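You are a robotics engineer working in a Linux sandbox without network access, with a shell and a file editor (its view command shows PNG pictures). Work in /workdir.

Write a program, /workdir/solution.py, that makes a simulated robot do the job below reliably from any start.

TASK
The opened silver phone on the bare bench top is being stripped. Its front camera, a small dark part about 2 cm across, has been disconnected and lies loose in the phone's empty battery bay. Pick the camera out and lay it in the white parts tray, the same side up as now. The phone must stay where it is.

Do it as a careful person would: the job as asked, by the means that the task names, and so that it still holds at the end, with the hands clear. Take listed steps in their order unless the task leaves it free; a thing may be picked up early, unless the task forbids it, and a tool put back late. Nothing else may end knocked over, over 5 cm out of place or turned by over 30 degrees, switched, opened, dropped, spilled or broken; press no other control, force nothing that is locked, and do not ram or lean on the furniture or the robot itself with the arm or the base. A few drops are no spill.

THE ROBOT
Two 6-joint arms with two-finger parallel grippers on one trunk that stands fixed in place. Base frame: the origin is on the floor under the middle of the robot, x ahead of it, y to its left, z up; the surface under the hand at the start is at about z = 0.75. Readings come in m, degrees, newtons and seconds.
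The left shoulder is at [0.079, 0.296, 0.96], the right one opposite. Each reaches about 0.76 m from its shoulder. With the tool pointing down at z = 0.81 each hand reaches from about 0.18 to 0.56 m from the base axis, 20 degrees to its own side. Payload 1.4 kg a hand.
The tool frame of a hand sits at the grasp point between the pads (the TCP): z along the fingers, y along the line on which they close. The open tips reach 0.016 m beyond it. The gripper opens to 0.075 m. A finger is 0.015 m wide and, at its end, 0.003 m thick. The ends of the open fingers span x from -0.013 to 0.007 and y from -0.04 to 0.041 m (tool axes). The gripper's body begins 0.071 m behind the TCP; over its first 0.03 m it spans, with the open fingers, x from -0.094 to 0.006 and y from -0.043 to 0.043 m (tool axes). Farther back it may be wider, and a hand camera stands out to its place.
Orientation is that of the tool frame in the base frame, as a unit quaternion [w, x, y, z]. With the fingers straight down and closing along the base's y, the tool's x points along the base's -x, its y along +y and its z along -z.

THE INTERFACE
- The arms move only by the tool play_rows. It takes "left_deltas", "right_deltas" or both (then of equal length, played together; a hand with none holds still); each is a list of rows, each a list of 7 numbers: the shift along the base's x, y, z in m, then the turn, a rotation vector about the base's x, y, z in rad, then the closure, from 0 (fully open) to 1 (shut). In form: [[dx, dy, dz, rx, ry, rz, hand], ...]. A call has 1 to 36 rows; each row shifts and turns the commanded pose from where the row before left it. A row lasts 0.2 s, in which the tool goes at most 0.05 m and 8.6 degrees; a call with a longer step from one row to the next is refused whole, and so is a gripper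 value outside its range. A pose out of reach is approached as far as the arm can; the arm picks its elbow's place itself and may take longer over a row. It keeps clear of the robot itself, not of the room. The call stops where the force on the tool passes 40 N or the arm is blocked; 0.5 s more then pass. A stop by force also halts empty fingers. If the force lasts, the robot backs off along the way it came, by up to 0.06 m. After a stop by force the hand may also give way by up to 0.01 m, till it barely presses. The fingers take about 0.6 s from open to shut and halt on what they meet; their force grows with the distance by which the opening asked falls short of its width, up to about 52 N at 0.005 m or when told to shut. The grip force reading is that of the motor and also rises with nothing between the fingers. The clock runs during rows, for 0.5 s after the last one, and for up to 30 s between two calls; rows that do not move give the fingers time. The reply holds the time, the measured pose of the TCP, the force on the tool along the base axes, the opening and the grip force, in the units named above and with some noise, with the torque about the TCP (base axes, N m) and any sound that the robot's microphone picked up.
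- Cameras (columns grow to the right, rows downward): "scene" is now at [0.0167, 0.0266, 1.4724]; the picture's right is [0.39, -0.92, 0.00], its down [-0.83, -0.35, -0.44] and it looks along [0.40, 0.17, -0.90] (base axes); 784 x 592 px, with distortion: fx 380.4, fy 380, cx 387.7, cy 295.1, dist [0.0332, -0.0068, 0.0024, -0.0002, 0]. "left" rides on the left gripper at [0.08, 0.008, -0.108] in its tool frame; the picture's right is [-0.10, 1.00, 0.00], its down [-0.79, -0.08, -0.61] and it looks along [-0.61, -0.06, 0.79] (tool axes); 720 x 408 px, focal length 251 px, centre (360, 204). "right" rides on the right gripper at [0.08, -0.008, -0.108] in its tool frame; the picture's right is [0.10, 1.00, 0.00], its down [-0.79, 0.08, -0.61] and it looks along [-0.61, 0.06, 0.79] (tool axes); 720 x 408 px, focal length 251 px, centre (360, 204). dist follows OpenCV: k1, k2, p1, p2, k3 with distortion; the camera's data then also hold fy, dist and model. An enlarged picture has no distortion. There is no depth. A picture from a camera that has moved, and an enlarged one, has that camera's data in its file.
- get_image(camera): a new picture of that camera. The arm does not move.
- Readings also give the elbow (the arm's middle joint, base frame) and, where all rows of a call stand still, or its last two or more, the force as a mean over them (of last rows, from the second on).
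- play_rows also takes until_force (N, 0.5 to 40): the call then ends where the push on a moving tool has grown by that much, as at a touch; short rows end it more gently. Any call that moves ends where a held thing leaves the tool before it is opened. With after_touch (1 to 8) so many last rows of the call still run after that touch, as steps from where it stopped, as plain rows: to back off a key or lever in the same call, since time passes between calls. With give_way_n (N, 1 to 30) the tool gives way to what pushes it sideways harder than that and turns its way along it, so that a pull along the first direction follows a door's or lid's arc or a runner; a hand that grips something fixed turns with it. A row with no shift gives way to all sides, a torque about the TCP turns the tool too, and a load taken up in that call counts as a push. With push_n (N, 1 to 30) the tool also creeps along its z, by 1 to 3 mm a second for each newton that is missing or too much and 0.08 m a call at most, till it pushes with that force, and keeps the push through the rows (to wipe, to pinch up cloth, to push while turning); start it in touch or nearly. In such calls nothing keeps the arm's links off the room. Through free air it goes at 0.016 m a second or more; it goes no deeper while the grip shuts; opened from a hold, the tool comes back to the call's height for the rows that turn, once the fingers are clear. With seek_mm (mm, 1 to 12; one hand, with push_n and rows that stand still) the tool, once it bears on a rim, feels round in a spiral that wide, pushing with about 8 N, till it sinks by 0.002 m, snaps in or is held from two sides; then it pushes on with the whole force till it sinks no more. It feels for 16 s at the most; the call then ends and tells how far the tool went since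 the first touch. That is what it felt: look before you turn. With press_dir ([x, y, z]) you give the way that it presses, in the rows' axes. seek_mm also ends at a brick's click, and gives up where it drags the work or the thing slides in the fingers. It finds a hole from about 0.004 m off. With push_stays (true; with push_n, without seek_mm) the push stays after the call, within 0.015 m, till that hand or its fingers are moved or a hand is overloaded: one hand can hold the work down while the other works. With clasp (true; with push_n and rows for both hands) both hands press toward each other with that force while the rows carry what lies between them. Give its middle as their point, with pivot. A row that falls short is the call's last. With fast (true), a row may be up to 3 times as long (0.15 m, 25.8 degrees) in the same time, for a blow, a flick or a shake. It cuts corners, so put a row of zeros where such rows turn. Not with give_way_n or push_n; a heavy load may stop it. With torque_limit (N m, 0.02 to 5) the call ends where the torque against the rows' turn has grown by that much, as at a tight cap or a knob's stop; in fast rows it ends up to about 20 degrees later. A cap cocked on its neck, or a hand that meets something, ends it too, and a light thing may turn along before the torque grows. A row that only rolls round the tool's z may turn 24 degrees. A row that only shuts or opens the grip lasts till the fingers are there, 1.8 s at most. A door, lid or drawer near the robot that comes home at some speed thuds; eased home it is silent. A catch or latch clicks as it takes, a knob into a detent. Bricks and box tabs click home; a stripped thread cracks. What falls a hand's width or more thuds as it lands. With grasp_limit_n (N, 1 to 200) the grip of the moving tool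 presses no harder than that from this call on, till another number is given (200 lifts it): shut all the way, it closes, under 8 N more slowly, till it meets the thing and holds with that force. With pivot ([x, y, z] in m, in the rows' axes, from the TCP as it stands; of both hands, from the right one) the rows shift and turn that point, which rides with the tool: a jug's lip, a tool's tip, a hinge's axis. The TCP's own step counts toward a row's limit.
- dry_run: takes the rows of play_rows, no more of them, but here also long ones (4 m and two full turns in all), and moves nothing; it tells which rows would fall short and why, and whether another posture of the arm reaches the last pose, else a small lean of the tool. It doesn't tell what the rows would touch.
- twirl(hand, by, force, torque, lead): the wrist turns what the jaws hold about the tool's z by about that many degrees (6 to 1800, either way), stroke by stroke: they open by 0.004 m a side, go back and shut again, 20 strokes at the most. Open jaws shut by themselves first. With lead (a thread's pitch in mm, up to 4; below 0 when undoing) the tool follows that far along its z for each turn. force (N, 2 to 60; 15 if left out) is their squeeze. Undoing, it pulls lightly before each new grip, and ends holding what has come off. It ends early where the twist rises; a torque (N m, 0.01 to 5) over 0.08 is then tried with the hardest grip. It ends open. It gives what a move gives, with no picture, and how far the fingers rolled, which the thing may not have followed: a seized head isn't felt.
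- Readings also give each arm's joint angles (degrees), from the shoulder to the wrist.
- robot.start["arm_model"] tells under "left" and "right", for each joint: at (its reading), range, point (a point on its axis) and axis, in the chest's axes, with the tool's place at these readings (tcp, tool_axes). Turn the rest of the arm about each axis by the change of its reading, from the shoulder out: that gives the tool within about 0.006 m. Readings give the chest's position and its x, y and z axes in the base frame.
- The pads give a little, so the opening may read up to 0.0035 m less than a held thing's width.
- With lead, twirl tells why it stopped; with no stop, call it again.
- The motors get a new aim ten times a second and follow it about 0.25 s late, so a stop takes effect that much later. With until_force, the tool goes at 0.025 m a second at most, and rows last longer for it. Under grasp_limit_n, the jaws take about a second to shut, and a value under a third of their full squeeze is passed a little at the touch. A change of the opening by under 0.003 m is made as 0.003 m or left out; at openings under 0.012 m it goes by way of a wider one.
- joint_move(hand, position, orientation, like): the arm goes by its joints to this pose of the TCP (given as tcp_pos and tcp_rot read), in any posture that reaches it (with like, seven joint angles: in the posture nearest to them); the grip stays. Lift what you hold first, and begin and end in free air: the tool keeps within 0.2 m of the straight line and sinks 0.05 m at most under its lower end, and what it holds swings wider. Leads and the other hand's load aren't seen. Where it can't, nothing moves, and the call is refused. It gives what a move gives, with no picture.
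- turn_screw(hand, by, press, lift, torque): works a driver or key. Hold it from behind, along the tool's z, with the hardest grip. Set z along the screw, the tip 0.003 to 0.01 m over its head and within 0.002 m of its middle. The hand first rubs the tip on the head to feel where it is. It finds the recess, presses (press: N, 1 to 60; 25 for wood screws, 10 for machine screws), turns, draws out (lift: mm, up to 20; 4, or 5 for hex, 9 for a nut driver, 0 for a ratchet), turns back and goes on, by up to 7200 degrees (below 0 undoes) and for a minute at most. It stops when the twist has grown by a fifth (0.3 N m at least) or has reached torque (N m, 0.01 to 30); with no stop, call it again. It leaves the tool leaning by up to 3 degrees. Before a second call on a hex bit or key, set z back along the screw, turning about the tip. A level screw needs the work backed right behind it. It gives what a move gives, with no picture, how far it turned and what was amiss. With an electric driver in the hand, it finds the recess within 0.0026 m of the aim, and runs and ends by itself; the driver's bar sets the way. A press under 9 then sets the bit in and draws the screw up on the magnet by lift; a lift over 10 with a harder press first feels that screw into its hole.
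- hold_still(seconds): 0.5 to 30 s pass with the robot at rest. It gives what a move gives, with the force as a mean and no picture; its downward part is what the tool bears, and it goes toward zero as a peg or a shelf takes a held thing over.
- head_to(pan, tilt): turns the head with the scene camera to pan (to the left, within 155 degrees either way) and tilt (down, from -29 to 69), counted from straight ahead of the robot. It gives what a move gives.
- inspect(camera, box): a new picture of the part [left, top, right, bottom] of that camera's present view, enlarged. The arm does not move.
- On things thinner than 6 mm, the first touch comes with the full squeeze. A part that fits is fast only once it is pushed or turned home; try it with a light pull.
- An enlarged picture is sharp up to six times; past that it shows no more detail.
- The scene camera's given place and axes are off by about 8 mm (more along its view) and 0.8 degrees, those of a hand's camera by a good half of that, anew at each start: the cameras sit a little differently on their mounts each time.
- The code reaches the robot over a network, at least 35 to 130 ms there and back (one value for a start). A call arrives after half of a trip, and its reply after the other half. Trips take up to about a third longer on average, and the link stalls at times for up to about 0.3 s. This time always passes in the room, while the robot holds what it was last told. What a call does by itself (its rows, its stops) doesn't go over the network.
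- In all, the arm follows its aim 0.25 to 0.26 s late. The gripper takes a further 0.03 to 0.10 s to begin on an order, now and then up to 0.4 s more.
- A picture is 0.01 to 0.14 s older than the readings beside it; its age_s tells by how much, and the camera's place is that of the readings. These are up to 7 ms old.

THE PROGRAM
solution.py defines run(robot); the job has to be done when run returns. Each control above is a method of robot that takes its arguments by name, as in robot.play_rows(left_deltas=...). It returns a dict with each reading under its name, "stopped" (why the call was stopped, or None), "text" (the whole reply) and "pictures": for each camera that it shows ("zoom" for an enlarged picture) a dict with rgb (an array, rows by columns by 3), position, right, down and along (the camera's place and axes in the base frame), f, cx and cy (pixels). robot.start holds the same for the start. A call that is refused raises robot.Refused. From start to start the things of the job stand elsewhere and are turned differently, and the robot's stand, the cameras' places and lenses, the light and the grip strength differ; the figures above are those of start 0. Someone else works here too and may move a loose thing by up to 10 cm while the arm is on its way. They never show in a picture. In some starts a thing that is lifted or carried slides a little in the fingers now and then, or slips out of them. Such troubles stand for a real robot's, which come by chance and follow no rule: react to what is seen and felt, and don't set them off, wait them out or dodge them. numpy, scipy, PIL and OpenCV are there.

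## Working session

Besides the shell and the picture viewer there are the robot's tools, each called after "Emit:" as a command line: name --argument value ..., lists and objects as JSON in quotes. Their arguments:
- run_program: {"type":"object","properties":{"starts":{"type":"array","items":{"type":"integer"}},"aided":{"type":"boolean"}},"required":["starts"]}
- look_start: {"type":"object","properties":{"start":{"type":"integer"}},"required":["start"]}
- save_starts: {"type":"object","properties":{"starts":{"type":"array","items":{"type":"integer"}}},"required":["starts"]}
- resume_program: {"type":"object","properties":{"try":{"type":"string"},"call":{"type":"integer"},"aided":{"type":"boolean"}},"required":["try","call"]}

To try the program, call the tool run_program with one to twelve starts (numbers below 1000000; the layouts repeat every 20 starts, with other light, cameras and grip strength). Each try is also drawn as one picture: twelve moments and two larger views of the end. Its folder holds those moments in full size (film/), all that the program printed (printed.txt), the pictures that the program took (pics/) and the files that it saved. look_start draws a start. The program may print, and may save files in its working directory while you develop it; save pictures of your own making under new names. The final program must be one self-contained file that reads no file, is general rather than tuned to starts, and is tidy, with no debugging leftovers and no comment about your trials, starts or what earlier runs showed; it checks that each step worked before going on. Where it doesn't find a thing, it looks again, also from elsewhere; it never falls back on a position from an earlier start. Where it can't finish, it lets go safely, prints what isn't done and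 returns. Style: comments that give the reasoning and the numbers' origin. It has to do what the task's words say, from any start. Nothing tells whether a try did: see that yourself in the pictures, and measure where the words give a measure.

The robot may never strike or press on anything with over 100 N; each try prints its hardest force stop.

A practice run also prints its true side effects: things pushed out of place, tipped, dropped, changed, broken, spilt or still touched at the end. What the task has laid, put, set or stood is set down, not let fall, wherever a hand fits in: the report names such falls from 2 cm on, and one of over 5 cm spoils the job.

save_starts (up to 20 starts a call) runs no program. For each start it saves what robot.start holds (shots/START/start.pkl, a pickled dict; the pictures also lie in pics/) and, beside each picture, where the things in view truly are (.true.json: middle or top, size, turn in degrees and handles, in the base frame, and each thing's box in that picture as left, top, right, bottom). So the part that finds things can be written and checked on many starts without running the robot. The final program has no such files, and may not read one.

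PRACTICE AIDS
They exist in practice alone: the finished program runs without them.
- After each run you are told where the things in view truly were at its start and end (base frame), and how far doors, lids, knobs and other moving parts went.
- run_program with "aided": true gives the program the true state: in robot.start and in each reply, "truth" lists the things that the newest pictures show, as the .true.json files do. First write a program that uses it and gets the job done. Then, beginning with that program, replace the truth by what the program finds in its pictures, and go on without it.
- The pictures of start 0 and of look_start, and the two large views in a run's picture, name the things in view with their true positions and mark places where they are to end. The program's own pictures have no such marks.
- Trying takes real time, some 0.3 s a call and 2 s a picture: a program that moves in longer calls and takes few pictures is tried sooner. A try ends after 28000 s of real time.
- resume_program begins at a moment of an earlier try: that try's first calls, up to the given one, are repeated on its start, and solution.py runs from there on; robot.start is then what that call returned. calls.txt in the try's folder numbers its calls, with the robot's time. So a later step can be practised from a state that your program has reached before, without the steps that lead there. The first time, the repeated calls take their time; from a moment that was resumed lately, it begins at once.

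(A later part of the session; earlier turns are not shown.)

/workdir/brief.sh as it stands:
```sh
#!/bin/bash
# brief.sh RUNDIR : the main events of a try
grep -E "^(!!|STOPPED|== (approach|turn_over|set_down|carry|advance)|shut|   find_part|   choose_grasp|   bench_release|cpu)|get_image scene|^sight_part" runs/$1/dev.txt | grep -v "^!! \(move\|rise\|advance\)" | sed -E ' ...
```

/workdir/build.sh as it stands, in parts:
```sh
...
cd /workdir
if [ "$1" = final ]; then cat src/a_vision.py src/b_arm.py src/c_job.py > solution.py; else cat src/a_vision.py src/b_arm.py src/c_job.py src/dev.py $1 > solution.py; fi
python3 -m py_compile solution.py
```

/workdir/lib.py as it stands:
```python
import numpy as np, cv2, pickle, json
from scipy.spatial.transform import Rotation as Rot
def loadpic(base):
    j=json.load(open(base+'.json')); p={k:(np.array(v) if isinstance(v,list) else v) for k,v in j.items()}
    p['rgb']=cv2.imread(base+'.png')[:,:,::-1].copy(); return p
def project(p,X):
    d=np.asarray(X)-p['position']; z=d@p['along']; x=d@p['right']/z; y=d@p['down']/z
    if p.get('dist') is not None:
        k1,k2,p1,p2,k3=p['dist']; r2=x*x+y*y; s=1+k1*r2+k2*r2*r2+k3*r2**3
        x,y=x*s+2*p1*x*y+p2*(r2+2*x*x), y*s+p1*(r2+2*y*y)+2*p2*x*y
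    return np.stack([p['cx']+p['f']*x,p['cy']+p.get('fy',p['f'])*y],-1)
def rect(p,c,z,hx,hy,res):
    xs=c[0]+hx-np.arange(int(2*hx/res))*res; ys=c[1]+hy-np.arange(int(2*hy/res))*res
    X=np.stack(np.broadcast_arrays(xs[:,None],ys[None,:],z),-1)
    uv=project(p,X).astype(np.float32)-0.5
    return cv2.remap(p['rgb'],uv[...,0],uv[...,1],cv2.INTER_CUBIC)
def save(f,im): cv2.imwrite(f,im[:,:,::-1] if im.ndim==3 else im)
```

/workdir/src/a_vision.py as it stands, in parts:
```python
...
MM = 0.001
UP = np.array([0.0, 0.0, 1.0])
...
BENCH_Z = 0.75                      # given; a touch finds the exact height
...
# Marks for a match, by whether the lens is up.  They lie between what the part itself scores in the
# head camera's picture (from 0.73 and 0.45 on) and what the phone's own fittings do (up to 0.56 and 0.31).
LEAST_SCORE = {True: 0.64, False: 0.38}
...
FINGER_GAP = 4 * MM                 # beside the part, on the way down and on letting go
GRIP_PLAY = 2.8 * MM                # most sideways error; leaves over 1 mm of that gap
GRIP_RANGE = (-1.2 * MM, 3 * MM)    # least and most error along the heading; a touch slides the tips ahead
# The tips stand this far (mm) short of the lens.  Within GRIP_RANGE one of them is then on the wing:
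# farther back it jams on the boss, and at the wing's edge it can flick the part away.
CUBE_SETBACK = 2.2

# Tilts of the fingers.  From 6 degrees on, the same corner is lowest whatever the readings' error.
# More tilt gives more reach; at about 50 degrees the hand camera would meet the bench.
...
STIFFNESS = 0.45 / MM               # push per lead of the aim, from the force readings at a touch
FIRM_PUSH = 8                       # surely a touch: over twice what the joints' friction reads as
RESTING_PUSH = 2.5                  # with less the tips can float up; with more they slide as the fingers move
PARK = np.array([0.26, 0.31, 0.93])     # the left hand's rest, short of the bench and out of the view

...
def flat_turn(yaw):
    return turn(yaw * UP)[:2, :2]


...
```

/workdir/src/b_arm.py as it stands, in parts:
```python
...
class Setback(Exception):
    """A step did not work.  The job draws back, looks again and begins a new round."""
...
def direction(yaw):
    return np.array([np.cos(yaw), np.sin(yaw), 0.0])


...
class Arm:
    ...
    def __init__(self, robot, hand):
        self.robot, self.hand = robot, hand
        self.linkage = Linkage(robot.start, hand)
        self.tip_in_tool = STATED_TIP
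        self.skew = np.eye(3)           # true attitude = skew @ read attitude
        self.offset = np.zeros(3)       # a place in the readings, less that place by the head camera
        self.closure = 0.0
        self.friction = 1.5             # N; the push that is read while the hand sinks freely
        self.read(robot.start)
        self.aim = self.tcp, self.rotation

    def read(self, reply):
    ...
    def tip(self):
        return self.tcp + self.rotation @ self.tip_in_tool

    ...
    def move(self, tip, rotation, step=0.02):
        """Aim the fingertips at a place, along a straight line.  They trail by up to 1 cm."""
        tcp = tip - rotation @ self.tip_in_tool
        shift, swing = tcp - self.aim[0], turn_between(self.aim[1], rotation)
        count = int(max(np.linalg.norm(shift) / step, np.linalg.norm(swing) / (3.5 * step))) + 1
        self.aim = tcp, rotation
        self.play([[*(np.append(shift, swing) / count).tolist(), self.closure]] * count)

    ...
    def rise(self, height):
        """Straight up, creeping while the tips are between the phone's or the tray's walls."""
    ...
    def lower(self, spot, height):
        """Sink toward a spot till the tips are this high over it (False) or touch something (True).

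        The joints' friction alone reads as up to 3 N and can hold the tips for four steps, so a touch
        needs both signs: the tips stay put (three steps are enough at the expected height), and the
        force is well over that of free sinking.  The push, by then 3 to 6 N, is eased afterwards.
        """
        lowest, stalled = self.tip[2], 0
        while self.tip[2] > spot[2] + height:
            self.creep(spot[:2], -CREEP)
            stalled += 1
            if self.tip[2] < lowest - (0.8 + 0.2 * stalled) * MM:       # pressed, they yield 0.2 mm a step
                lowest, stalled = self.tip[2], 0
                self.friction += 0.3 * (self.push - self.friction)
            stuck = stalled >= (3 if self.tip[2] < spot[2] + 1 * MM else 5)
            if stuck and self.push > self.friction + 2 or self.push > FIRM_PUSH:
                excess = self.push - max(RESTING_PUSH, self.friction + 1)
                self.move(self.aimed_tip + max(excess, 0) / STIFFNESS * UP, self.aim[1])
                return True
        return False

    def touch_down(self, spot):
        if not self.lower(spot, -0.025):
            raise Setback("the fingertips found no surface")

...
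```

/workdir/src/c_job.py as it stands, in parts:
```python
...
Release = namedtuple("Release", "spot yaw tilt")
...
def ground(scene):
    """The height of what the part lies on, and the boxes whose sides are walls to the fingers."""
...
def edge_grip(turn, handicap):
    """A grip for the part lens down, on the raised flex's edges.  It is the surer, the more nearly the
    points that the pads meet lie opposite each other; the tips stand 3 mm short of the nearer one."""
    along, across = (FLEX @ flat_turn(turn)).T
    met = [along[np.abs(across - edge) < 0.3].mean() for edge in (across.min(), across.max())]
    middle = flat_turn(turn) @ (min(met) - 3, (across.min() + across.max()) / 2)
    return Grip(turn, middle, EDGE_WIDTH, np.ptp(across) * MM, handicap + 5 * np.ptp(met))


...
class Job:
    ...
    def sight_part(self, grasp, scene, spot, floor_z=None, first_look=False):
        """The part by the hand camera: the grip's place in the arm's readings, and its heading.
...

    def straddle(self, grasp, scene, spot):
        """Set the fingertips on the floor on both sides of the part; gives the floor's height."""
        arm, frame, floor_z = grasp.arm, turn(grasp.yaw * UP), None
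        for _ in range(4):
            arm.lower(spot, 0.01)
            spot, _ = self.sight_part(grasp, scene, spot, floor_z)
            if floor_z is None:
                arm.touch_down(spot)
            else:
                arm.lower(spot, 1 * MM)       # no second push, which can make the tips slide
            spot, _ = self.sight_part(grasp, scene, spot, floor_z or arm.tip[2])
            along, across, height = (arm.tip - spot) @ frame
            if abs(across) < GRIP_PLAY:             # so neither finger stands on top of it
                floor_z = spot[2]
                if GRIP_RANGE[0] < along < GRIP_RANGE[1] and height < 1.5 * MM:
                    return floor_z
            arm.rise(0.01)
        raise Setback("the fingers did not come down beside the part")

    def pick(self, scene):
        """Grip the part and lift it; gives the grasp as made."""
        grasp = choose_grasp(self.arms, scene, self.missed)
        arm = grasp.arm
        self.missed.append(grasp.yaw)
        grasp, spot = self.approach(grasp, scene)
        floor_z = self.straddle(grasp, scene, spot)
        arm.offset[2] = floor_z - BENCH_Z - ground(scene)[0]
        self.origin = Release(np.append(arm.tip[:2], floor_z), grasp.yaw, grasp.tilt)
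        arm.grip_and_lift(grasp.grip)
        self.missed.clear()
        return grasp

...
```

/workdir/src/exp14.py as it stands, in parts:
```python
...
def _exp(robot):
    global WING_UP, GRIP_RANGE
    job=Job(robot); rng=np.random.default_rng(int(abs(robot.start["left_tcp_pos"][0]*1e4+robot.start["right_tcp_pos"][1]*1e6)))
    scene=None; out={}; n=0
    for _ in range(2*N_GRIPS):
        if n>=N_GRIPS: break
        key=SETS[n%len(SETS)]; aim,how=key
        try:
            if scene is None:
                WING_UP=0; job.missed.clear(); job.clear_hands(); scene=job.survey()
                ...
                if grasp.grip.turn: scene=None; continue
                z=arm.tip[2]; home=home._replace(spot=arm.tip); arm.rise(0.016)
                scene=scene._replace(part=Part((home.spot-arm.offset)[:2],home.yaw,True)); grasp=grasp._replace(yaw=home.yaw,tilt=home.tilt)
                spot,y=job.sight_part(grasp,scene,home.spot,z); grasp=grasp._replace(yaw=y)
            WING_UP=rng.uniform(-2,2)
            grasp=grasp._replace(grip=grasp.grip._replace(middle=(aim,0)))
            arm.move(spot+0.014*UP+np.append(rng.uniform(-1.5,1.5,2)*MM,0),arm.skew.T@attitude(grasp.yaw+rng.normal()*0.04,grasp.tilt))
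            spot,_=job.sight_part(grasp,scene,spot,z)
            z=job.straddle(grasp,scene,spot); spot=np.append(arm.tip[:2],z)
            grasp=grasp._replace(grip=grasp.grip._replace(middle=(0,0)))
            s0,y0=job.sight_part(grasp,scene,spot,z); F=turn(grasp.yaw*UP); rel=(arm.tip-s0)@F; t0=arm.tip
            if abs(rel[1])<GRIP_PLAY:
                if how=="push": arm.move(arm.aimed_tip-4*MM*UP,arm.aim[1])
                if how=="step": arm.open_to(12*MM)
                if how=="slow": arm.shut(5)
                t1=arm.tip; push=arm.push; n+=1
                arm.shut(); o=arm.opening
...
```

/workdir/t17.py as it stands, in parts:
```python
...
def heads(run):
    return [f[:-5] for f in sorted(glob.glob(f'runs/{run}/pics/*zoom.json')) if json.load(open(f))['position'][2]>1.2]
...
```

```bash
cd /workdir && python3 - <<'EOF'
def sub(f,a,b):
    s=open(f).read(); assert s.count(a)==1,(f,a,s.count(a)); open(f,'w').write(s.replace(a,b))
sub('src/b_arm.py','''        force is well over that of free sinking.  The push, by then 3 to 6 N, is eased afterwards.
''','''        force is 2 N over that of free sinking.  Of that, 1 N is kept afterwards: with less the tips
        can float up, and with more they slide when the fingers move.
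''')
sub('src/b_arm.py','''                self.friction += 0.3 * (self.push - self.friction)
''','''                self.friction = max(0.7 * self.friction + 0.3 * self.push, FRICTION)
''')
sub('src/b_arm.py','''                excess = self.push - max(RESTING_PUSH, self.friction + 1)
                self.move(self.aimed_tip + max(excess, 0) / STIFFNESS * UP, self.aim[1])
''','''                self.move(self.aimed_tip + (self.push - self.friction - 1) / STIFFNESS * UP, self.aim[1])
''')
sub('src/b_arm.py','''        self.friction = 1.5             # N; the push that is read while the hand sinks freely
''','''        self.friction = FRICTION        # a running mean, as it changes with the posture
''')
sub('src/a_vision.py','''FIRM_PUSH = 8                       # surely a touch: over twice what the joints' friction reads as
RESTING_PUSH = 2.5                  # with less the tips can float up; with more they slide as the fingers move
''','''FRICTION = 1.5                      # the push that is usually read while the hand sinks freely
FIRM_PUSH = 8                       # surely a touch: over twice the most that friction reads as
''')
sub('src/a_vision.py','GRIP_RANGE = (-1.2 * MM, 3 * MM)    #','GRIP_RANGE = (-1 * MM, 2.6 * MM)    #')
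sub('src/a_vision.py','CUBE_SETBACK = 2.2','CUBE_SETBACK = 1.6')
EOF
./build.sh; sed -n '383,388p' runs/054_start45/calls.txt
```

```text
383 358.6 s play_rows
384 363.2 s play_rows
385 363.3 s get_image
386 364.4 s head_to
387 364.4 s get_image
388 365.0 s inspect
```

Emit:
resume_program --try "054_start45" --call 385 --aided true

```text
start 45: the program ran to its end; ended at 527 s after 114 calls; force stops 0; side effects: front camera tipped; picture: runs/062_start45/film.png
truly, at the start (base frame, m): front camera middle [0.476, 0.099, 0.753], turned -90.0 degrees; white parts tray top [0.394, -0.031, 0.753], turned 178.0 degrees; opened phone middle [0.48, 0.09, 0.753], turned -90.0 degrees; parts tray middle [0.394, -0.031, 0.757], turned 178.0 degrees; speaker module middle [0.43, 0.07, 0.753], turned -90.0 degrees; logic board middle [0.49, 0.082, 0.753], turned -90.0 degrees; rear camera middle [0.541, 0.07, 0.753], turned -90.0 degrees; tweezer arm middle [0.759, -0.136, 0.792], turned to 3.2 degrees (shut 0.0, open 3.0); fan rotor middle [0.597, 0.459, 1.156], turned to -0.2 degrees (shut 0.0, open 360.0)
truly, at the end (base frame, m): front camera middle [0.442, 0.057, 0.759], turned 162.0 degrees; white parts tray top [0.391, -0.029, 0.753], turned 178.0 degrees; opened phone middle [0.477, 0.09, 0.753], turned -87.0 degrees; phone screw middle [0.415, 0.076, 0.753], turned -87.0 degrees; speaker module middle [0.427, 0.067, 0.753], turned -87.0 degrees; phone screw middle [0.446, 0.075, 0.753], turned -87.0 degrees; parts tray middle [0.391, -0.029, 0.757], turned 178.0 degrees; fan dial middle [0.566, 0.531, 0.951], turned to 0.0 degrees (shut 0.0, open 120.0); logic board middle [0.486, 0.082, 0.753], turned -87.0 degrees; phone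 screw middle [0.509, 0.064, 0.753], turned -87.0 degrees; phone screw middle [0.528, 0.081, 0.753], turned -87.0 degrees; rear camera middle [0.538, 0.073, 0.753], turned -87.0 degrees; fan rotor middle [0.597, 0.459, 1.156], turned to -0.2 degrees (shut 0.0, open 360.0); table fan middle [0.601, 0.524, 0.935], turned -90.0 degrees; tilting fan head middle [0.597, 0.489, 1.157], turned to -0.0 degrees (shut 0.0, open 30.0)
truly, parts that move: tweezer arm turns from 0 (shut) to 3 (open) degrees: 3.2 at the start, 3.2 to 3.2 on the way, 3.2 at the end; fan rotor turns from 0 (shut) to 360 (open) degrees: -0.2 at the start, -0.2 to -0.2 on the way, -0.2 at the end; fan dial turns from 0 (shut) to 120 (open) degrees: 0 at the start, 0 to 0 on the way, 0 at the end; tilting fan head turns from 0 (shut) to 30 (open) degrees: -0 at the start, -0 to -0 on the way, -0 at the end
Looking again: the left arm: stopped in row 1 (left hand): the held thing left the tool; the commanded pose is now the measured one
The phone, the tray or the part is nowhere in sight.
Not done: the front camera was not seen lying lens up in the parts tray.
```

```bash
cd /workdir && ./brief.sh 062_start45 | head -30; grep -n "fit_part" runs/062_start45/dev.txt | tail -32 | head -8; python3 -c "
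import t17; h=t17.heads('062_start45'); print(len(h)); print(h[:8])" 2>&1 | tail -2 | cut -c1-600; ls runs/062_start45/pics/*.png | tail -45 | head -12
```

```text
  #2  camera [445.0, 63.0, 756.0] 168 t176 
   find_part Part([441.6, 61.1] 78 2)
   choose_grasp Grasp(left 78 6 g0)
   choose_grasp room -2.4 floor 5 edge
== approach (Grasp(left 76 6 g0), [438.8, 47.7, 757.4])
sight_part tip-spot [2.9, -0.2, 0.0] yaw 76 
sight_part tip-spot [0.2, -1.7, 0.1] yaw 74 
shut tip [439.6, 43.0, 759.9] open 17.1 grip 9.2
STOPPED stopped in row 1 (left hand): the held thing left the tool; the commanded pose is now the measured one
!! pick Setback('the left arm: stopped in row 1 (left hand): the held thing left the tool; the commanded pose is now the measured 
  #74  camera [442.0, 57.0, 759.0] 162 t156 
   find_part None
   find_part None
   find_part None
  #79  camera [442.0, 57.0, 759.0] 162 t156 
   find_part None
   find_part None
   find_part None
  #84  camera [442.0, 57.0, 759.0] 162 t156 
   find_part None
   find_part None
   find_part None
  #89  camera [442.0, 57.0, 759.0] 162 t156 
   find_part None
   find_part None
   find_part None
   find_part None
   find_part None
   find_part None
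  #98  camera [442.0, 57.0, 759.0] 162 t156 
174:   fit_part 0 Found([464.4, 113.2] -96 0.44)
175:   fit_part 2 Found([283.4, 259.5] 0 0.21)
178:   fit_part 0 Found([441.6, 47.4] -106 0.47)
179:   fit_part 2 Found([216.9, 44.5] 98 0.25)
182:   fit_part 0 Found([503.0, 56.8] -88 0.52)
183:   fit_part 2 Found([282.9, -145.1] 0 0.31)
186:   fit_part 0 Found([475.6, 60.5] -36 0.53)
187:   fit_part 2 Found([457.5, 66.8] -176 0.27)
31
['runs/062_start45/pics/429_zoom', 'runs/062_start45/pics/504_zoom', 'runs/062_start45/pics/505_zoom', 'runs/062_start45/pics/506_zoom', 'runs/062_start45/pics/509_zoom', 'runs/062_start45/pics/510_zoom', 'runs/062_start45/pics/511_zoom', 'runs/062_start45/pics/514_zoom']
runs/062_start45/pics/428_scene.png
runs/062_start45/pics/429_zoom.png
runs/062_start45/pics/432_zoom.png
runs/062_start45/pics/435_zoom.png
runs/062_start45/pics/437_zoom.png
runs/062_start45/pics/449_zoom.png
runs/062_start45/pics/460_zoom.png
runs/062_start45/pics/475_zoom.png
runs/062_start45/pics/483_zoom.png
runs/062_start45/pics/503_scene.png
runs/062_start45/pics/504_zoom.png
runs/062_start45/pics/505_zoom.png
```

```bash
cd /workdir && P=runs/062_start45/pics; python3 - <<'EOF'
from PIL import Image
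P='/workdir/runs/062_start45/pics/'
a=Image.open(P+'483_zoom.png'); b=Image.open(P+'504_zoom.png'); c=Image.open(P+'429_zoom.png')
w,h=b.size
o=Image.new('RGB',(720+2*400,408))
o.paste(a,(0,0))
for i,im in enumerate((c,b)):
    o.paste(im.crop((w//2-150,h//2-120,w//2+150,h//2+186)).resize((400,408)),(720+400*i,0))
o.save('/tmp/m.png')
EOF
grep -A16 "^shut" runs/062_start45/dev.txt | cut -c1-130 | head -14
```

```text
shut tip [439.6, 43.0, 759.9] open 17.1 grip 9.2
   move l tip [440.8, 43.8, 764.5] lead [1.2, 0.8, 4.6] open 17.1 Fz -0.3 Fxy 5.3 t 419.3
   move l tip [440.3, 44.1, 764.6] lead [1.3, 1.4, 2.7] open 17.1 Fz 0.0 Fxy 4.8 t 420.1
   move l tip [439.1, 44.0, 764.8] lead [0.5, 1.9, 0.9] open 17.1 Fz 0.6 Fxy 4.1 t 420.9
   move l tip [440.6, 42.8, 767.2] lead [1.7, 1.2, 1.3] open 17.6 Fz -1.0 Fxy 3.5 t 421.7
STOPPED stopped in row 1 (left hand): the held thing left the tool; the commanded pose is now the measured one
!! move Setback('the left arm: stopped in row 1 (left hand): the held thing left the tool; the commanded pose is now the measured 
!! rise Setback('the left arm: stopped in row 1 (left hand): the held thing left the tool; the commanded pose is now the measured 
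!! pick Setback('the left arm: stopped in row 1 (left hand): the held thing left the tool; the commanded pose is now the measured 
!! advance Setback('the left arm: stopped in row 1 (left hand): the held thing left the tool; the commanded pose is now the measur
open_to tip [439.5, 41.9, 767.6] open 8.0 grip 0.1
== leave_part None
   move l tip [439.4, 41.9, 767.6] lead [-0.1, 0.0, -0.1] open 8.0 Fz -0.7 Fxy 1.0 t 424.5
   move l tip [437.2, 43.8, 767.6] lead [-2.3, 1.9, -4.1] open 8.0 Fz -1.5 Fxy 3.2 t 425.3
```

View /tmp/m.png

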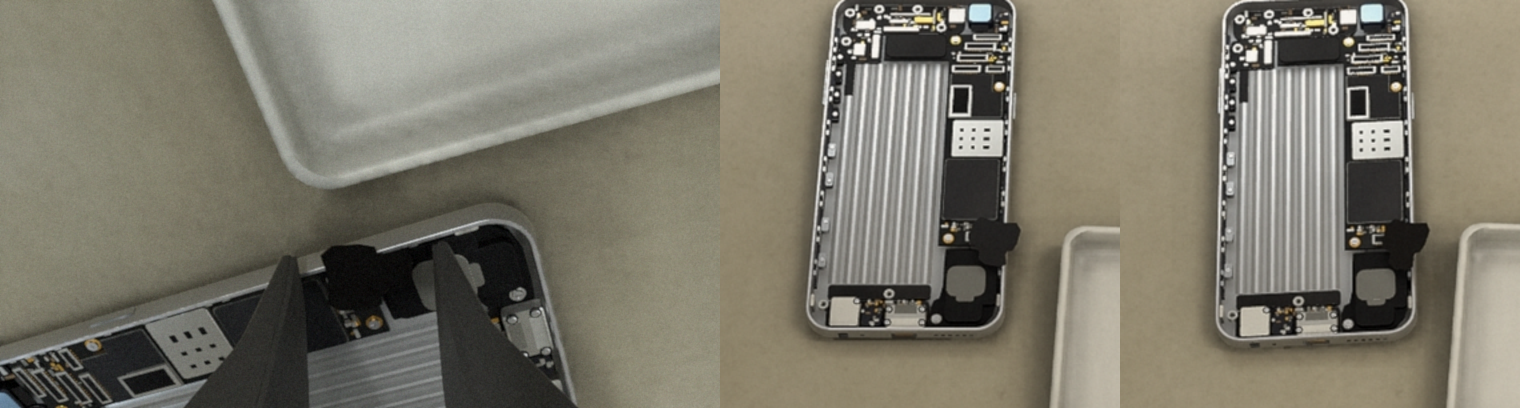

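```bash
cd /workdir && grep -A200 "#74" runs/062_start45/dev.txt | grep "fit_part 2" | head -14; cat t17.py | head -30; ls t*.py
```

```text
   fit_part 2 Found([463.7, 67.8] 96 0.31)
   fit_part 2 Found([463.6, 67.5] 96 0.34)
   fit_part 2 Found([463.6, 67.6] 96 0.31)
   fit_part 2 Found([462.0, 69.9] 96 0.33)
   fit_part 2 Found([462.0, 70.0] 96 0.32)
   fit_part 2 Found([462.2, 69.9] 96 0.30)
   fit_part 2 Found([466.7, 65.9] 96 0.28)
   fit_part 2 Found([466.9, 66.0] 96 0.30)
   fit_part 2 Found([466.8, 65.9] 96 0.30)
   fit_part 2 Found([667.4, 199.6] -88 0.31)
   fit_part 2 Found([642.2, 216.9] -100 0.28)
   fit_part 2 Found([283.4, 259.5] 0 0.21)
   fit_part 2 Found([216.9, 44.5] 98 0.25)
   fit_part 2 Found([282.9, -145.1] 0 0.31)
import glob,json,numpy as np,cv2,types,sys,time
src=open('src/a_vision.py').read()
S=types.ModuleType('S'); exec(src,S.__dict__)
from lib import *
MM=1e-3
def edges(plan,step,g0):
    logs=np.log(cv2.GaussianBlur(plan.rgb.astype(np.float32),(0,0),0.3*MM/step)+15)
    gx,gy=cv2.Sobel(logs,-1,1,0,scale=MM/step/8).mean(-1),cv2.Sobel(logs,-1,0,1,scale=MM/step/8).mean(-1)
    return gx,gy
def match(view,spot,radius,yaws,step,g0=0.06,mode=0):
    border=int(0.036/step)//2
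    plan=S.Plan(view,spot[:2],spot[2],radius+border*step,step)
    gx,gy=edges(plan,step,g0); g2=gx*gx+gy*gy; n=g2+g0**2
    e=g2/n; c=(gx*gx-gy*gy)/n; s=2*gx*gy/n
    slope=view.slope(spot[:2],spot[2])
    def scores_at(yaw):
        m=np.zeros((2*border+1,)*2,np.uint8)
        S.paint(m,S.part_points(S.FLEX,yaw,False)+4*MM*slope,step,255)
        b=cv2.GaussianBlur(m.astype(np.float32)/255,(0,0),0.35*MM/step)
        tx,ty=cv2.Sobel(b,-1,1,0),cv2.Sobel(b,-1,0,1); t2=tx*tx+ty*ty
        inside=cv2.erode((m>127).astype(np.uint8),cv2.getStructuringElement(cv2.MORPH_ELLIPSE,(int(2.6*MM/step)|1,)*2)).astype(np.float32)
        sc=(cv2.filter2D(c,-1,(tx*tx-ty*ty)/t2.sum())+cv2.filter2D(s,-1,2*tx*ty/t2.sum()))-cv2.filter2D(e,-1,inside/inside.sum())
        return np.pad((sc*plan.seen)[border:-border,border:-border],border)
    return S.best_fit(plan,scores_at,yaws)
def fit(view,spot,radius,yaw=0,swing=180,**k):
    f=match(view,spot,radius,yaw+np.radians(np.arange(-swing,swing,10)),0.5*MM,**k)
    return match(view,np.append(f.xy,spot[2]),3*MM,f.yaw+np.radians(np.arange(-10,11,2)),0.15*MM,**k)
def heads(run):
    return [f[:-5] for f in sorted(glob.glob(f'runs/{run}/pics/*zoom.json')) if json.load(open(f))['position'][2]>1.2]
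def centre(v):
t1.py
t10.py
t11.py
t12.py
t13.py
t14.py
t15.py
t16.py
t17.py
t18.py
t19.py
t2.py
t20.py
t21.py
t22.py
t23.py
t24.py
t25.py
t26.py
t27.py
t28.py
t29.py
t3.py
t30.py
t31.py
t32.py
t4.py
t5.py
t6.py
t7.py
t8.py
t9.py
touchstat.py
tv.py
```

```bash
cd /workdir && cat > t33.py <<'EOF'
import sys,re,glob,numpy as np
for pat in sys.argv[1:]:
  allv=[]
  for f in sorted(glob.glob("runs/%s*/dev.txt"%pat)):
    L=open(f).read().split("\n"); v=[]
    for i,l in enumerate(L):
        if l.startswith("touch_down"):
            s=[x for x in L[i+1:i+5] if x.startswith("sight_part")]
            if s and not any(x.startswith(("open_to","shut")) for x in L[i+1:i+3]): v.append(eval(re.search(r"\[.*?\]",s[0])[0]))
    if not v: continue
    v=np.array(v); allv.append(v[:1])
    if len(v)>8: print(f[5:16],len(v),"along %.1f sd %.1f"%(v[:,0].mean(),v[:,0].std()),"across %.1f sd %.1f"%(v[:,1].mean(),v[:,1].std()),"out",((v[:,0]<-1)|(v[:,0]>2.6)|(abs(v[:,1])>2.8)).sum())
  a=np.vstack(allv); print(pat,"first touches",len(a),"along %.1f sd %.1f"%(a[:,0].mean(),a[:,0].std()),"out",((a[:,0]<-1)|(a[:,0]>2.6)|(abs(a[:,1])>2.8)).sum(),np.sort(a[:,0]).tolist() if len(a)>10 else "")
EOF
python3 t33.py 060 061 04 05
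```

```text
060_start21 47 along 2.4 sd 2.4 across 0.1 sd 0.7 out 23
060_start27 47 along 0.0 sd 1.0 across 0.3 sd 0.8 out 7
060_start45 52 along 2.1 sd 1.3 across 0.0 sd 0.6 out 23
060_start48 48 along 2.4 sd 2.7 across 0.2 sd 0.6 out 7
060 first touches 4 along 1.1 sd 1.3 out 1 
061_start27 47 along 0.6 sd 1.1 across 0.6 sd 0.7 out 4
061_start45 48 along 2.4 sd 1.0 across -0.2 sd 0.5 out 23
061_start56 48 along 1.0 sd 3.3 across 0.6 sd 0.6 out 8
061 first touches 3 along 0.7 sd 1.0 out 0 
041_start23 9 along 1.5 sd 4.1 across 0.6 sd 2.6 out 7
041_start25 18 along 1.7 sd 9.0 across 2.6 sd 8.3 out 9
044_start25 9 along 1.8 sd 1.1 across -0.1 sd 0.6 out 1
044_start33 11 along 4.0 sd 3.9 across 0.1 sd 1.1 out 5
048_start21 13 along 2.2 sd 1.9 across 0.3 sd 1.0 out 8
048_start35 11 along 3.2 sd 3.5 across -0.1 sd 0.8 out 5
04 first touches 16 along 1.6 sd 1.0 out 4 [-0.5, -0.1, 0.9, 0.9, 1.2, 1.3, 1.4, 1.6, 1.7, 1.7, 1.9, 2.0, 2.8, 2.9, 3.2, 3.2]
051_start23 20 along 0.4 sd 1.1 across -0.0 sd 0.6 out 3
051_start27 9 along 1.3 sd 1.2 across 0.3 sd 0.5 out 2
052_start27 30 along 1.4 sd 1.1 across -0.0 sd 0.8 out 3
054_start45 11 along 1.1 sd 0.8 across 0.0 sd 0.8 out 0
054_start48 12 along 2.9 sd 2.1 across 0.0 sd 1.1 out 5
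057_start21 30 along 2.4 sd 1.5 across -0.3 sd 0.7 out 11
057_start27 13 along 0.3 sd 1.1 across -0.0 sd 1.0 out 2
057_start45 20 along 2.2 sd 1.8 across -0.0 sd 0.7 out 9
058_start33 37 along 3.6 sd 1.4 across -0.2 sd 1.3 out 30
058_start45 9 along 1.1 sd 1.9 across -0.1 sd 0.5 out 2
058_start56 36 along 0.5 sd 1.4 across 0.4 sd 0.6 out 5
059_start27 48 along -0.3 sd 1.9 across 0.5 sd 0.7 out 17
059_start33 47 along -0.5 sd 2.0 across 0.7 sd 0.7 out 23
059_start45 49 along -1.0 sd 1.9 across 0.1 sd 0.6 out 30
05 first touches 21 along 1.0 sd 1.3 out 4 [-1.1, -0.9, -0.9, -0.3, -0.3, -0.2, -0.0, 0.4, 0.8, 1.0, 1.2, 1.2, 1.6, 1.6, 1.8, 2.0, 2.1, 2.4, 2.8, 3.2, 3.3]
```

```bash
cd /workdir && cp -r src src_062 && python3 - <<'EOF'
def sub(f,a,b):
    s=open(f).read(); assert s.count(a)==1,(f,a,s.count(a)); open(f,'w').write(s.replace(a,b))
s=open('src/a_vision.py').read()
i=s.index('GRIP_PLAY = '); j=s.index('# Tilts of the fingers.')
s=s[:i]+'''# The cube grip's tips stand this far (mm) short of the lens, between the wing's edge, by which a
# finger can flick the part away, and the boss, on which it can jam.
CUBE_SETBACK = 0.8
GRIP_PLAY = (1.8 * MM, 2.8 * MM)    # most error: ahead, keeps clear of both; sideways, leaves 1 mm of the gap
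TOUCH_SLIDE = 1.2 * MM              # the soft joints let the tips slide about this far ahead at a touch

'''+s[j:]
open('src/a_vision.py','w').write(s)
sub('src/a_vision.py','(up to 0.56 and 0.31)','(up to 0.56 and 0.34)')
s=open('src/c_job.py').read()
i=s.index('    def straddle('); j=s.index('    def pick(')
s=s[:i]+'''    def straddle(self, grasp, scene, spot):
        """Set the fingertips on the floor on both sides of the part, and look whether they are."""
        arm, allowance = grasp.arm, TOUCH_SLIDE * direction(grasp.yaw)
        for _ in range(5):
            arm.lower(spot - allowance, 0.01)
            spot, _ = self.sight_part(grasp, scene, spot)
            arm.touch_down(spot - allowance)
            spot, _ = self.sight_part(grasp, scene, spot, floor_z=arm.tip[2])
            error = arm.tip - spot
            if np.all(np.abs(error[:2] @ flat_turn(grasp.yaw)) < GRIP_PLAY):
                return
            allowance += error / 2      # about half of an error comes again, the rest is chance
            arm.rise(0.01)
        raise Setback("the fingers did not come down beside the part")

'''+s[j:]
open('src/c_job.py','w').write(s)
sub('src/c_job.py','''        floor_z = self.straddle(grasp, scene, spot)
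        arm.offset[2] = floor_z - BENCH_Z - ground(scene)[0]
        self.origin = Release(np.append(arm.tip[:2], floor_z), grasp.yaw, grasp.tilt)
''','''        self.straddle(grasp, scene, spot)
        arm.offset[2] = arm.tip[2] - BENCH_Z - ground(scene)[0]
        self.origin = Release(arm.tip, grasp.yaw, grasp.tilt)
''')
sub('src/c_job.py','the tips stand 3 mm short of the nearer one.','the tips stand 2.5 mm short of the nearer one.')
sub('src/c_job.py','min(met) - 3,','min(met) - 2.5,')
s=open('src/exp14.py').read()
s=s.replace("z=job.straddle(grasp,scene,spot); spot=np.append(arm.tip[:2],z)","job.straddle(grasp,scene,spot); spot=arm.tip; z=spot[2]").replace("GRIP_PLAY:","GRIP_PLAY[1]:").replace(", GRIP_RANGE","")
open('src/exp14.py','w').write(s)
EOF
grep -n "GRIP_RANGE" src/[abc]_*.py; ./build.sh src/exp7.py
```

```text
(no output)
```

Emit:
run_program --starts '[47,50,52,58]' --aided true

```text
start 47: the program ran to its end; ended at 772 s after 854 calls; force stops 0; side effects: none; picture: runs/063_start47/film.png
truly, at the start (base frame, m): front camera middle [0.476, 0.149, 0.753], turned -90.0 degrees; white parts tray top [0.45, -0.088, 0.753], turned 84.0 degrees; opened phone middle [0.48, 0.14, 0.753], turned -90.0 degrees; speaker module middle [0.43, 0.12, 0.753], turned -90.0 degrees; logic board middle [0.49, 0.132, 0.753], turned -90.0 degrees; rear camera middle [0.541, 0.12, 0.753], turned -90.0 degrees; parts tray middle [0.45, -0.088, 0.757], turned 84.0 degrees; speaker module middle [0.699, 0.306, 0.8], turned -85.0 degrees; fan rotor middle [0.597, 0.509, 1.156], turned to -0.2 degrees (shut 0.0, open 360.0); fan dial middle [0.566, 0.581, 0.951], turned to 0.0 degrees (shut 0.0, open 120.0); opened phone middle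 [0.747, 0.33, 0.8], turned -85.0 degrees; logic board middle [0.757, 0.322, 0.799], turned -85.0 degrees; opened phone middle [0.759, 0.327, 0.793], turned -82.0 degrees; tilting fan head middle [0.597, 0.539, 1.157], turned to -0.0 degrees (shut 0.0, open 30.0)
truly, at the end (base frame, m): front camera middle [0.467, -0.086, 0.756], turned -61.0 degrees; white parts tray top [0.458, -0.097, 0.753], turned 84.0 degrees; opened phone middle [0.482, 0.14, 0.753], turned -90.0 degrees; speaker module middle [0.432, 0.12, 0.753], turned -90.0 degrees; parts tray middle [0.458, -0.097, 0.757], turned 84.0 degrees; logic board middle [0.492, 0.131, 0.753], turned -90.0 degrees; rear camera middle [0.543, 0.12, 0.753], turned -90.0 degrees; fan dial middle [0.566, 0.581, 0.951], turned to 0.0 degrees (shut 0.0, open 120.0); fan rotor middle [0.597, 0.509, 1.156], turned to -0.2 degrees (shut 0.0, open 360.0)
truly, parts that move: fan rotor turns from 0 (shut) to 360 (open) degrees: -0.2 at the start, -0.2 to -0.2 on the way, -0.2 at the end; fan dial turns from 0 (shut) to 120 (open) degrees: 0 at the start, 0 to 0 on the way, 0 at the end; tilting fan head turns from 0 (shut) to 30 (open) degrees: -0 at the start, -0 to -0 on the way, -0 at the end; tweezer arm turns from 0 (shut) to 3 (open) degrees: 3.2 at the start, 3.2 to 3.2 on the way, 3.2 at the end; cross screwdriver swivel turns from 0 (shut) to 360 (open) degrees: -1.6 at the start, -1.6 to -1.6 on the way, -1.6 at the end; right folding leg turns from 0 (shut) to 102 (open) degrees: 0.1 at the start, 0.1 to 0.1 on the way, 0.1 at the end
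0 [3, 19] z4 t8 y2 -> [] OK t0 71 ph 1.0
1 [1, -31] z9 t13 y91 -> [] OK t0 123 ph 1.0
2 [-43, -135] z2 t0 y0 -> [] OK t0 80 ph 0.0
3 [-32, 4] z3 t0 y24 -> [] OK t0 80 ph 0.0
4 [-38, -128] z2 t0 y-45 -> [] OK t0 78 ph 0.0

start 50: the program ran to its end; ended at 751 s after 788 calls; force stops 0; side effects: none; picture: runs/063_start50/film.png
truly, at the start (base frame, m): front camera middle [0.426, 0.049, 0.753], turned -90.0 degrees; white parts tray top [0.356, -0.098, 0.753], turned -134.0 degrees; opened phone middle [0.43, 0.04, 0.753], turned -90.0 degrees; speaker module middle [0.38, 0.02, 0.753], turned -90.0 degrees; logic board middle [0.44, 0.032, 0.753], turned -90.0 degrees; parts tray middle [0.356, -0.098, 0.757], turned -134.0 degrees; rear camera middle [0.491, 0.02, 0.753], turned -90.0 degrees; speaker module middle [0.649, 0.206, 0.8], turned -85.0 degrees; opened phone middle [0.697, 0.23, 0.8], turned -85.0 degrees; logic board middle [0.707, 0.222, 0.799], turned -85.0 degrees; opened phone middle [0.709, 0.227, 0.793], turned -82.0 degrees; mobile phone middle [0.71, 0.224, 0.786], turned -88.0 degrees; logic board middle [0.72, 0.221, 0.792], turned -82.0 degrees; table fan middle [0.551, 0.474, 0.935], turned -90.0 degrees; fan rotor middle [0.547, 0.409, 1.156], turned to -0.2 degrees (shut 0.0, open 360.0); inline switch middle [0.716, 0.301, 0.761], turned -78.0 degrees
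truly, at the end (base frame, m): front camera middle [0.352, -0.09, 0.756], turned -152.0 degrees; white parts tray top [0.357, -0.102, 0.753], turned -134.0 degrees; opened phone middle [0.431, 0.037, 0.753], turned -90.0 degrees; parts tray middle [0.357, -0.102, 0.757], turned -134.0 degrees; phone screw middle [0.369, 0.026, 0.753], turned -90.0 degrees; table fan middle [0.551, 0.474, 0.935], turned -90.0 degrees; speaker module middle [0.381, 0.017, 0.753], turned -90.0 degrees; phone screw middle [0.4, 0.023, 0.753], turned -90.0 degrees; phone screw middle [0.393, 0.008, 0.753], turned -90.0 degrees; fan rotor middle [0.547, 0.409, 1.156], turned to -0.2 degrees (shut 0.0, open 360.0); logic board middle [0.441, 0.028, 0.753], turned -90.0 degrees; tilting fan head middle [0.547, 0.439, 1.157], turned to -0.0 degrees (shut 0.0, open 30.0); phone screw middle [0.482, 0.025, 0.753], turned -90.0 degrees; rear camera middle [0.492, 0.017, 0.753], turned -90.0 degrees; speaker module middle [0.649, 0.206, 0.8], turned -85.0 degrees
truly, parts that move: fan rotor turns from 0 (shut) to 360 (open) degrees: -0.2 at the start, -0.2 to -0.2 on the way, -0.2 at the end; tilting fan head turns from 0 (shut) to 30 (open) degrees: -0 at the start, -0 to -0 on the way, -0 at the end; tweezer arm turns from 0 (shut) to 3 (open) degrees: 3.2 at the start, 3.2 to 3.2 on the way, 3.2 at the end; fan dial turns from 0 (shut) to 120 (open) degrees: 0 at the start, 0 to 0 on the way, 0 at the end
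0 [2, 8] z3 t0 y259 -> [] OK t0 80 ph 0.0
1 [-13, -9] z7 t18 y30 -> [] OK t0 79 ph 0.0
2 [-14, 14] z3 t0 y16 -> [] OK t0 100 ph 1.0
3 [-10, -1] z4 t7 y-26 -> [] OK t0 77 ph 1.0
4 [7, 17] z3 t0 y5 -> ['fingers did not close ', 'slip'] OK t0 190 ph 3.0

start 52: the program ran to its end; ended at 1001 s after 1049 calls; force stops 0; side effects: none; picture: runs/063_start52/film.png
truly, at the start (base frame, m): front camera middle [0.476, 0.149, 0.753], turned -90.0 degrees; white parts tray top [0.388, -0.13, 0.753], turned -37.0 degrees; opened phone middle [0.48, 0.14, 0.753], turned -90.0 degrees; parts tray middle [0.388, -0.13, 0.757], turned -37.0 degrees; speaker module middle [0.43, 0.12, 0.753], turned -90.0 degrees; logic board middle [0.489, 0.132, 0.753], turned -90.0 degrees; rear camera middle [0.541, 0.12, 0.753], turned -90.0 degrees; speaker module middle [0.699, 0.306, 0.8], turned -85.0 degrees; tweezer arm middle [0.759, -0.086, 0.792], turned to 3.2 degrees (shut 0.0, open 3.0); opened phone middle [0.747, 0.33, 0.8], turned -85.0 degrees; logic board middle [0.757, 0.323, 0.799], turned -85.0 degrees; opened phone middle [0.759, 0.328, 0.793], turned -81.0 degrees; mobile phone middle [0.76, 0.324, 0.786], turned -88.0 degrees
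truly, at the end (base frame, m): front camera middle [0.403, -0.142, 0.756], turned 36.0 degrees; white parts tray top [0.389, -0.135, 0.753], turned -37.0 degrees; opened phone middle [0.489, 0.135, 0.753], turned -90.0 degrees; parts tray middle [0.389, -0.135, 0.757], turned -37.0 degrees; speaker module middle [0.438, 0.115, 0.753], turned -90.0 degrees; logic board middle [0.498, 0.126, 0.753], turned -90.0 degrees; rear camera middle [0.549, 0.114, 0.753], turned -90.0 degrees; fan rotor middle [0.597, 0.51, 1.156], turned to -0.2 degrees (shut 0.0, open 360.0); table fan middle [0.601, 0.574, 0.935], turned -90.0 degrees
truly, parts that move: tweezer arm turns from 0 (shut) to 3 (open) degrees: 3.2 at the start, 3.2 to 3.2 on the way, 3.2 at the end; fan rotor turns from 0 (shut) to 360 (open) degrees: -0.2 at the start, -0.2 to -0.2 on the way, -0.2 at the end; fan dial turns from 0 (shut) to 120 (open) degrees: 0 at the start, 0 to 0 on the way, 0 at the end
0 [-31, -70] z2 t0 y5 -> ['slip', 'slip'] OK t0 94 ph 0.0
1 [-16, -30] z9 t9 y-21 -> ['slip', 'slip'] OK t0 221 ph 2.0
2 [34, 13] z5 t12 y56 -> ['fingers did not close ', 'slip'] OK t0 229 ph 9.0
(setup: the part is out of reach)
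3 [-95, -265] z6 t0 y124 -> [] OK t0 5 ph 0.0
4 [-16, 22] z6 t17 y201 -> ['slip'] OK t0 165 ph 1.0

start 58: the program ran to its end; ended at 497 s after 484 calls; force stops 0; side effects: none; picture: runs/063_start58/film.png
truly, at the start (base frame, m): front camera middle [0.476, 0.149, 0.753], turned -90.0 degrees; white parts tray top [0.419, -0.012, 0.753], turned -130.0 degrees; opened phone middle [0.48, 0.14, 0.753], turned -90.0 degrees; parts tray middle [0.419, -0.012, 0.757], turned -130.0 degrees; speaker module middle [0.43, 0.12, 0.753], turned -90.0 degrees; logic board middle [0.49, 0.132, 0.753], turned -90.0 degrees
truly, at the end (base frame, m): front camera middle [0.446, -0.008, 0.756], turned 139.0 degrees; white parts tray top [0.42, -0.013, 0.753], turned -130.0 degrees; opened phone middle [0.48, 0.14, 0.753], turned -90.0 degrees; phone screw middle [0.418, 0.129, 0.753], turned -90.0 degrees; speaker module middle [0.43, 0.12, 0.753], turned -90.0 degrees; phone screw middle [0.449, 0.127, 0.753], turned -90.0 degrees; phone screw middle [0.442, 0.112, 0.753], turned -90.0 degrees; logic board middle [0.49, 0.132, 0.753], turned -90.0 degrees; phone screw middle [0.511, 0.112, 0.753], turned -90.0 degrees; phone screw middle [0.531, 0.128, 0.753], turned -90.0 degrees; rear camera middle [0.541, 0.12, 0.753], turned -90.0 degrees; parts tray middle [0.42, -0.013, 0.757], turned -130.0 degrees; fan dial middle [0.566, 0.581, 0.951], turned to 0.0 degrees (shut 0.0, open 120.0); fan rotor middle [0.597, 0.509, 1.156], turned to -0.2 degrees (shut 0.0, open 360.0); table fan middle [0.601, 0.574, 0.935], turned -90.0 degrees; speaker module middle [0.699, 0.306, 0.8], turned -85.0 degrees
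truly, parts that move: fan dial turns from 0 (shut) to 120 (open) degrees: 0 at the start, 0 to 0 on the way, 0 at the end; fan rotor turns from 0 (shut) to 360 (open) degrees: -0.2 at the start, -0.2 to -0.2 on the way, -0.2 at the end; tweezer arm turns from 0 (shut) to 3 (open) degrees: 3.2 at the start, 3.2 to 3.2 on the way, 3.2 at the end; tilting fan head turns from 0 (shut) to 30 (open) degrees: -0 at the start, -0 to -0 on the way, -0 at the end; brass-capped screwdriver swivel turns from 0 (shut) to 360 (open) degrees: -0.2 at the start, -0.2 to -0.2 on the way, -0.2 at the end; cross screwdriver swivel turns from 0 (shut) to 360 (open) degrees: -1.6 at the start, -1.6 to -1.6 on the way, -1.6 at the end
0 [-4, 48] z2 t0 y-23 -> [] OK t0 79 ph 0.0
(setup: the part is not where it was)
1 [-55, -185] z6 t0 y230 -> [] OK t0 5 ph 0.0
2 [30, 10] z3 t0 y125 -> [] OK t0 136 ph 0.0
(setup: the fingers did not close on the part)
3 [-35, -148] z6 t0 y228 -> [] OK t0 5 ph 0.0
(setup: the part is not where it was)
4 [-34, -148] z6 t0 y229 -> [] OK t0 5 ph 0.0
```

```bash
cd /workdir && grep -E "^(!! pick|=====|shut|   find_part|   choose_grasp|sight_part|touch_down|   fit_part . Found.* 0\.[0-5])|inspect left" runs/063_start58/dev.txt | sed -E 's/ phone \[.*//' | awk '/DROP 0/{p=1} p' | cut -c1-125 | sed -n '18,100p' | grep -v "^touch"; python3 t33.py 063
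```

```text
   choose_grasp Grasp(left -130 6 g0)
   choose_grasp room 36.0 floor 3 cube
  #132 inspect left camera [426.0, -15.0, 756.0] 140 t0 
sight_part tip-spot [8.0, 5.5, 49.4] yaw -130 offset [-2.0, -17.4, 2.0]
  #134 inspect left camera [425.0, -45.0, 756.0] 140 t0 
   fit_part 0 Found([434.5, -2.9] -100 0.07)
!! pick Setback('the part is not where it was')
=========== DROP 1
   find_part Part([424.0, -38.7] -130 0)
   find_part Part([424.0, -38.7] -130 0)
   choose_grasp Grasp(left -130 6 g0)
   choose_grasp room 12.8 floor 3 cube
  #148 inspect left camera [425.0, -45.0, 756.0] 140 t0 
sight_part tip-spot [5.1, 5.7, 49.1] yaw -132 offset [-2.0, -17.4, 2.0]
  #150 inspect left camera [425.0, -45.0, 756.0] 140 t0 
sight_part tip-spot [-2.9, -4.2, 20.0] yaw -132 offset [-2.0, -17.4, 2.0]
  #161 inspect left camera [425.0, -45.0, 756.0] 140 t0 
sight_part tip-spot [-2.5, -1.0, 7.8] yaw -132 offset [-2.0, -17.4, 2.0]
  #174 inspect left camera [425.0, -45.0, 756.0] 140 t0 
sight_part tip-spot [1.1, 2.5, 0.0] yaw -130 offset [-2.0, -17.4, 2.0]
shut tip [429.3, -44.7, 758.9] open 9.3 grip 18.1
=========== DROP 2
   find_part Part([506.1, 160.6] 124 0)
   choose_grasp Grasp(left -131 6 g105)
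   choose_grasp room 1.8 floor 1 cube
  #188 inspect left camera [510.0, 150.0, 753.0] 35 t0 
sight_part tip-spot [8.6, 8.0, 51.1] yaw -129 offset [2.9, -2.2, 2.5]
  #190 inspect left camera [510.0, 150.0, 753.0] 35 t0 
sight_part tip-spot [-2.4, 2.5, 30.8] yaw -129 offset [2.9, -2.2, 2.5]
  #203 inspect left camera [510.0, 150.0, 753.0] 35 t0 
sight_part tip-spot [-6.1, 1.6, 13.8] yaw -127 offset [0.9, -3.6, -2.9]
  #214 inspect left camera [510.0, 150.0, 753.0] 35 t0 
sight_part tip-spot [-2.3, 0.7, 0.0] yaw -129 offset [0.9, -3.6, -2.9]
  #229 inspect left camera [510.0, 150.0, 753.0] 35 t0 
sight_part tip-spot [-4.2, 0.4, 12.8] yaw -127 offset [0.9, -3.6, -2.9]
  #240 inspect left camera [510.0, 150.0, 753.0] 35 t0 
sight_part tip-spot [3.3, -0.3, 0.0] yaw -129 offset [0.9, -3.6, -2.9]
  #256 inspect left camera [510.0, 150.0, 753.0] 35 t0 
sight_part tip-spot [-3.7, 2.5, 14.6] yaw -127 offset [0.9, -3.6, -2.9]
  #268 inspect left camera [510.0, 150.0, 753.0] 35 t0 
sight_part tip-spot [0.4, -0.7, 0.0] yaw -129 offset [0.9, -3.6, -2.9]
shut tip [509.5, 159.0, 754.5] open 8.7 grip 18.1
   find_part Part([437.7, 5.0] -130 0)
   find_part Part([437.7, 5.0] -130 0)
   choose_grasp Grasp(left -130 6 g0)
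   choose_grasp room 33.7 floor 3 cube
  #324 inspect left camera [438.0, -1.0, 756.0] 140 t0 
sight_part tip-spot [-8.0, 5.0, 48.7] yaw -130 offset [0.9, -3.6, 3.2]
  #326 inspect left camera [438.0, -1.0, 756.0] 140 t0 
sight_part tip-spot [-7.8, 8.1, 35.2] yaw -130 offset [0.9, -3.6, 3.2]
  #339 inspect left camera [438.0, -1.0, 756.0] 140 t0 
sight_part tip-spot [-9.6, 9.4, 8.3] yaw -128 offset [0.9, -3.6, 3.2]
  #348 inspect left camera [438.0, -1.0, 756.0] 140 t0 
sight_part tip-spot [-6.5, 8.1, 0.0] yaw -130 offset [0.9, -3.6, 3.2]
  #360 inspect left camera [438.0, -1.0, 756.0] 140 t0 
sight_part tip-spot [-11.7, 2.9, 12.7] yaw -130 offset [0.9, -3.6, 3.2]
  #376 inspect left camera [439.0, -2.0, 756.0] 140 t0 
   fit_part 0 Found([441.0, 0.1] -130 0.84)
sight_part tip-spot [-4.2, 1.1, 0.0] yaw -130 offset [0.9, -3.6, 3.2]
  #387 inspect left camera [439.0, -2.0, 756.0] 140 t0 
sight_part tip-spot [-7.5, 0.9, 11.2] yaw -130 offset [0.9, -3.6, 3.2]
  #406 inspect left camera [440.0, -3.0, 756.0] 141 t0 
sight_part tip-spot [-4.3, 5.3, 0.0] yaw -128 offset [0.9, -3.6, 3.2]
  #416 inspect left camera [442.0, -4.0, 756.0] 140 t0 
sight_part tip-spot [-7.0, 1.3, 11.2] yaw -130 offset [0.9, -3.6, 3.2]
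  #428 inspect left camera [442.0, -5.0, 756.0] 140 t0 
sight_part tip-spot [-1.7, -1.7, 0.0] yaw -130 offset [0.9, -3.6, 3.2]
shut tip [446.7, 0.2, 760.7] open 0.0 grip 14.5
!! pick Setback('the fingers did not close on the part')
=========== DROP 3
   find_part Part([444.9, -1.5] -132 0)
   find_part Part([444.9, -1.5] -132 0)
   choose_grasp Grasp(left -132 6 g0)
   choose_grasp room 32.7 floor 3 cube
063_start47 23 along 2.1 sd 2.6 across -0.2 sd 0.8 out 10
063_start50 16 along 0.1 sd 1.5 across 0.5 sd 1.0 out 4
063_start52 29 along 1.6 sd 2.0 across -0.0 sd 0.8 out 8
063_start58 10 along -1.5 sd 2.8 across 1.6 sd 2.8 out 6
063 first touches 4 along 0.4 sd 1.1 out 0 
```

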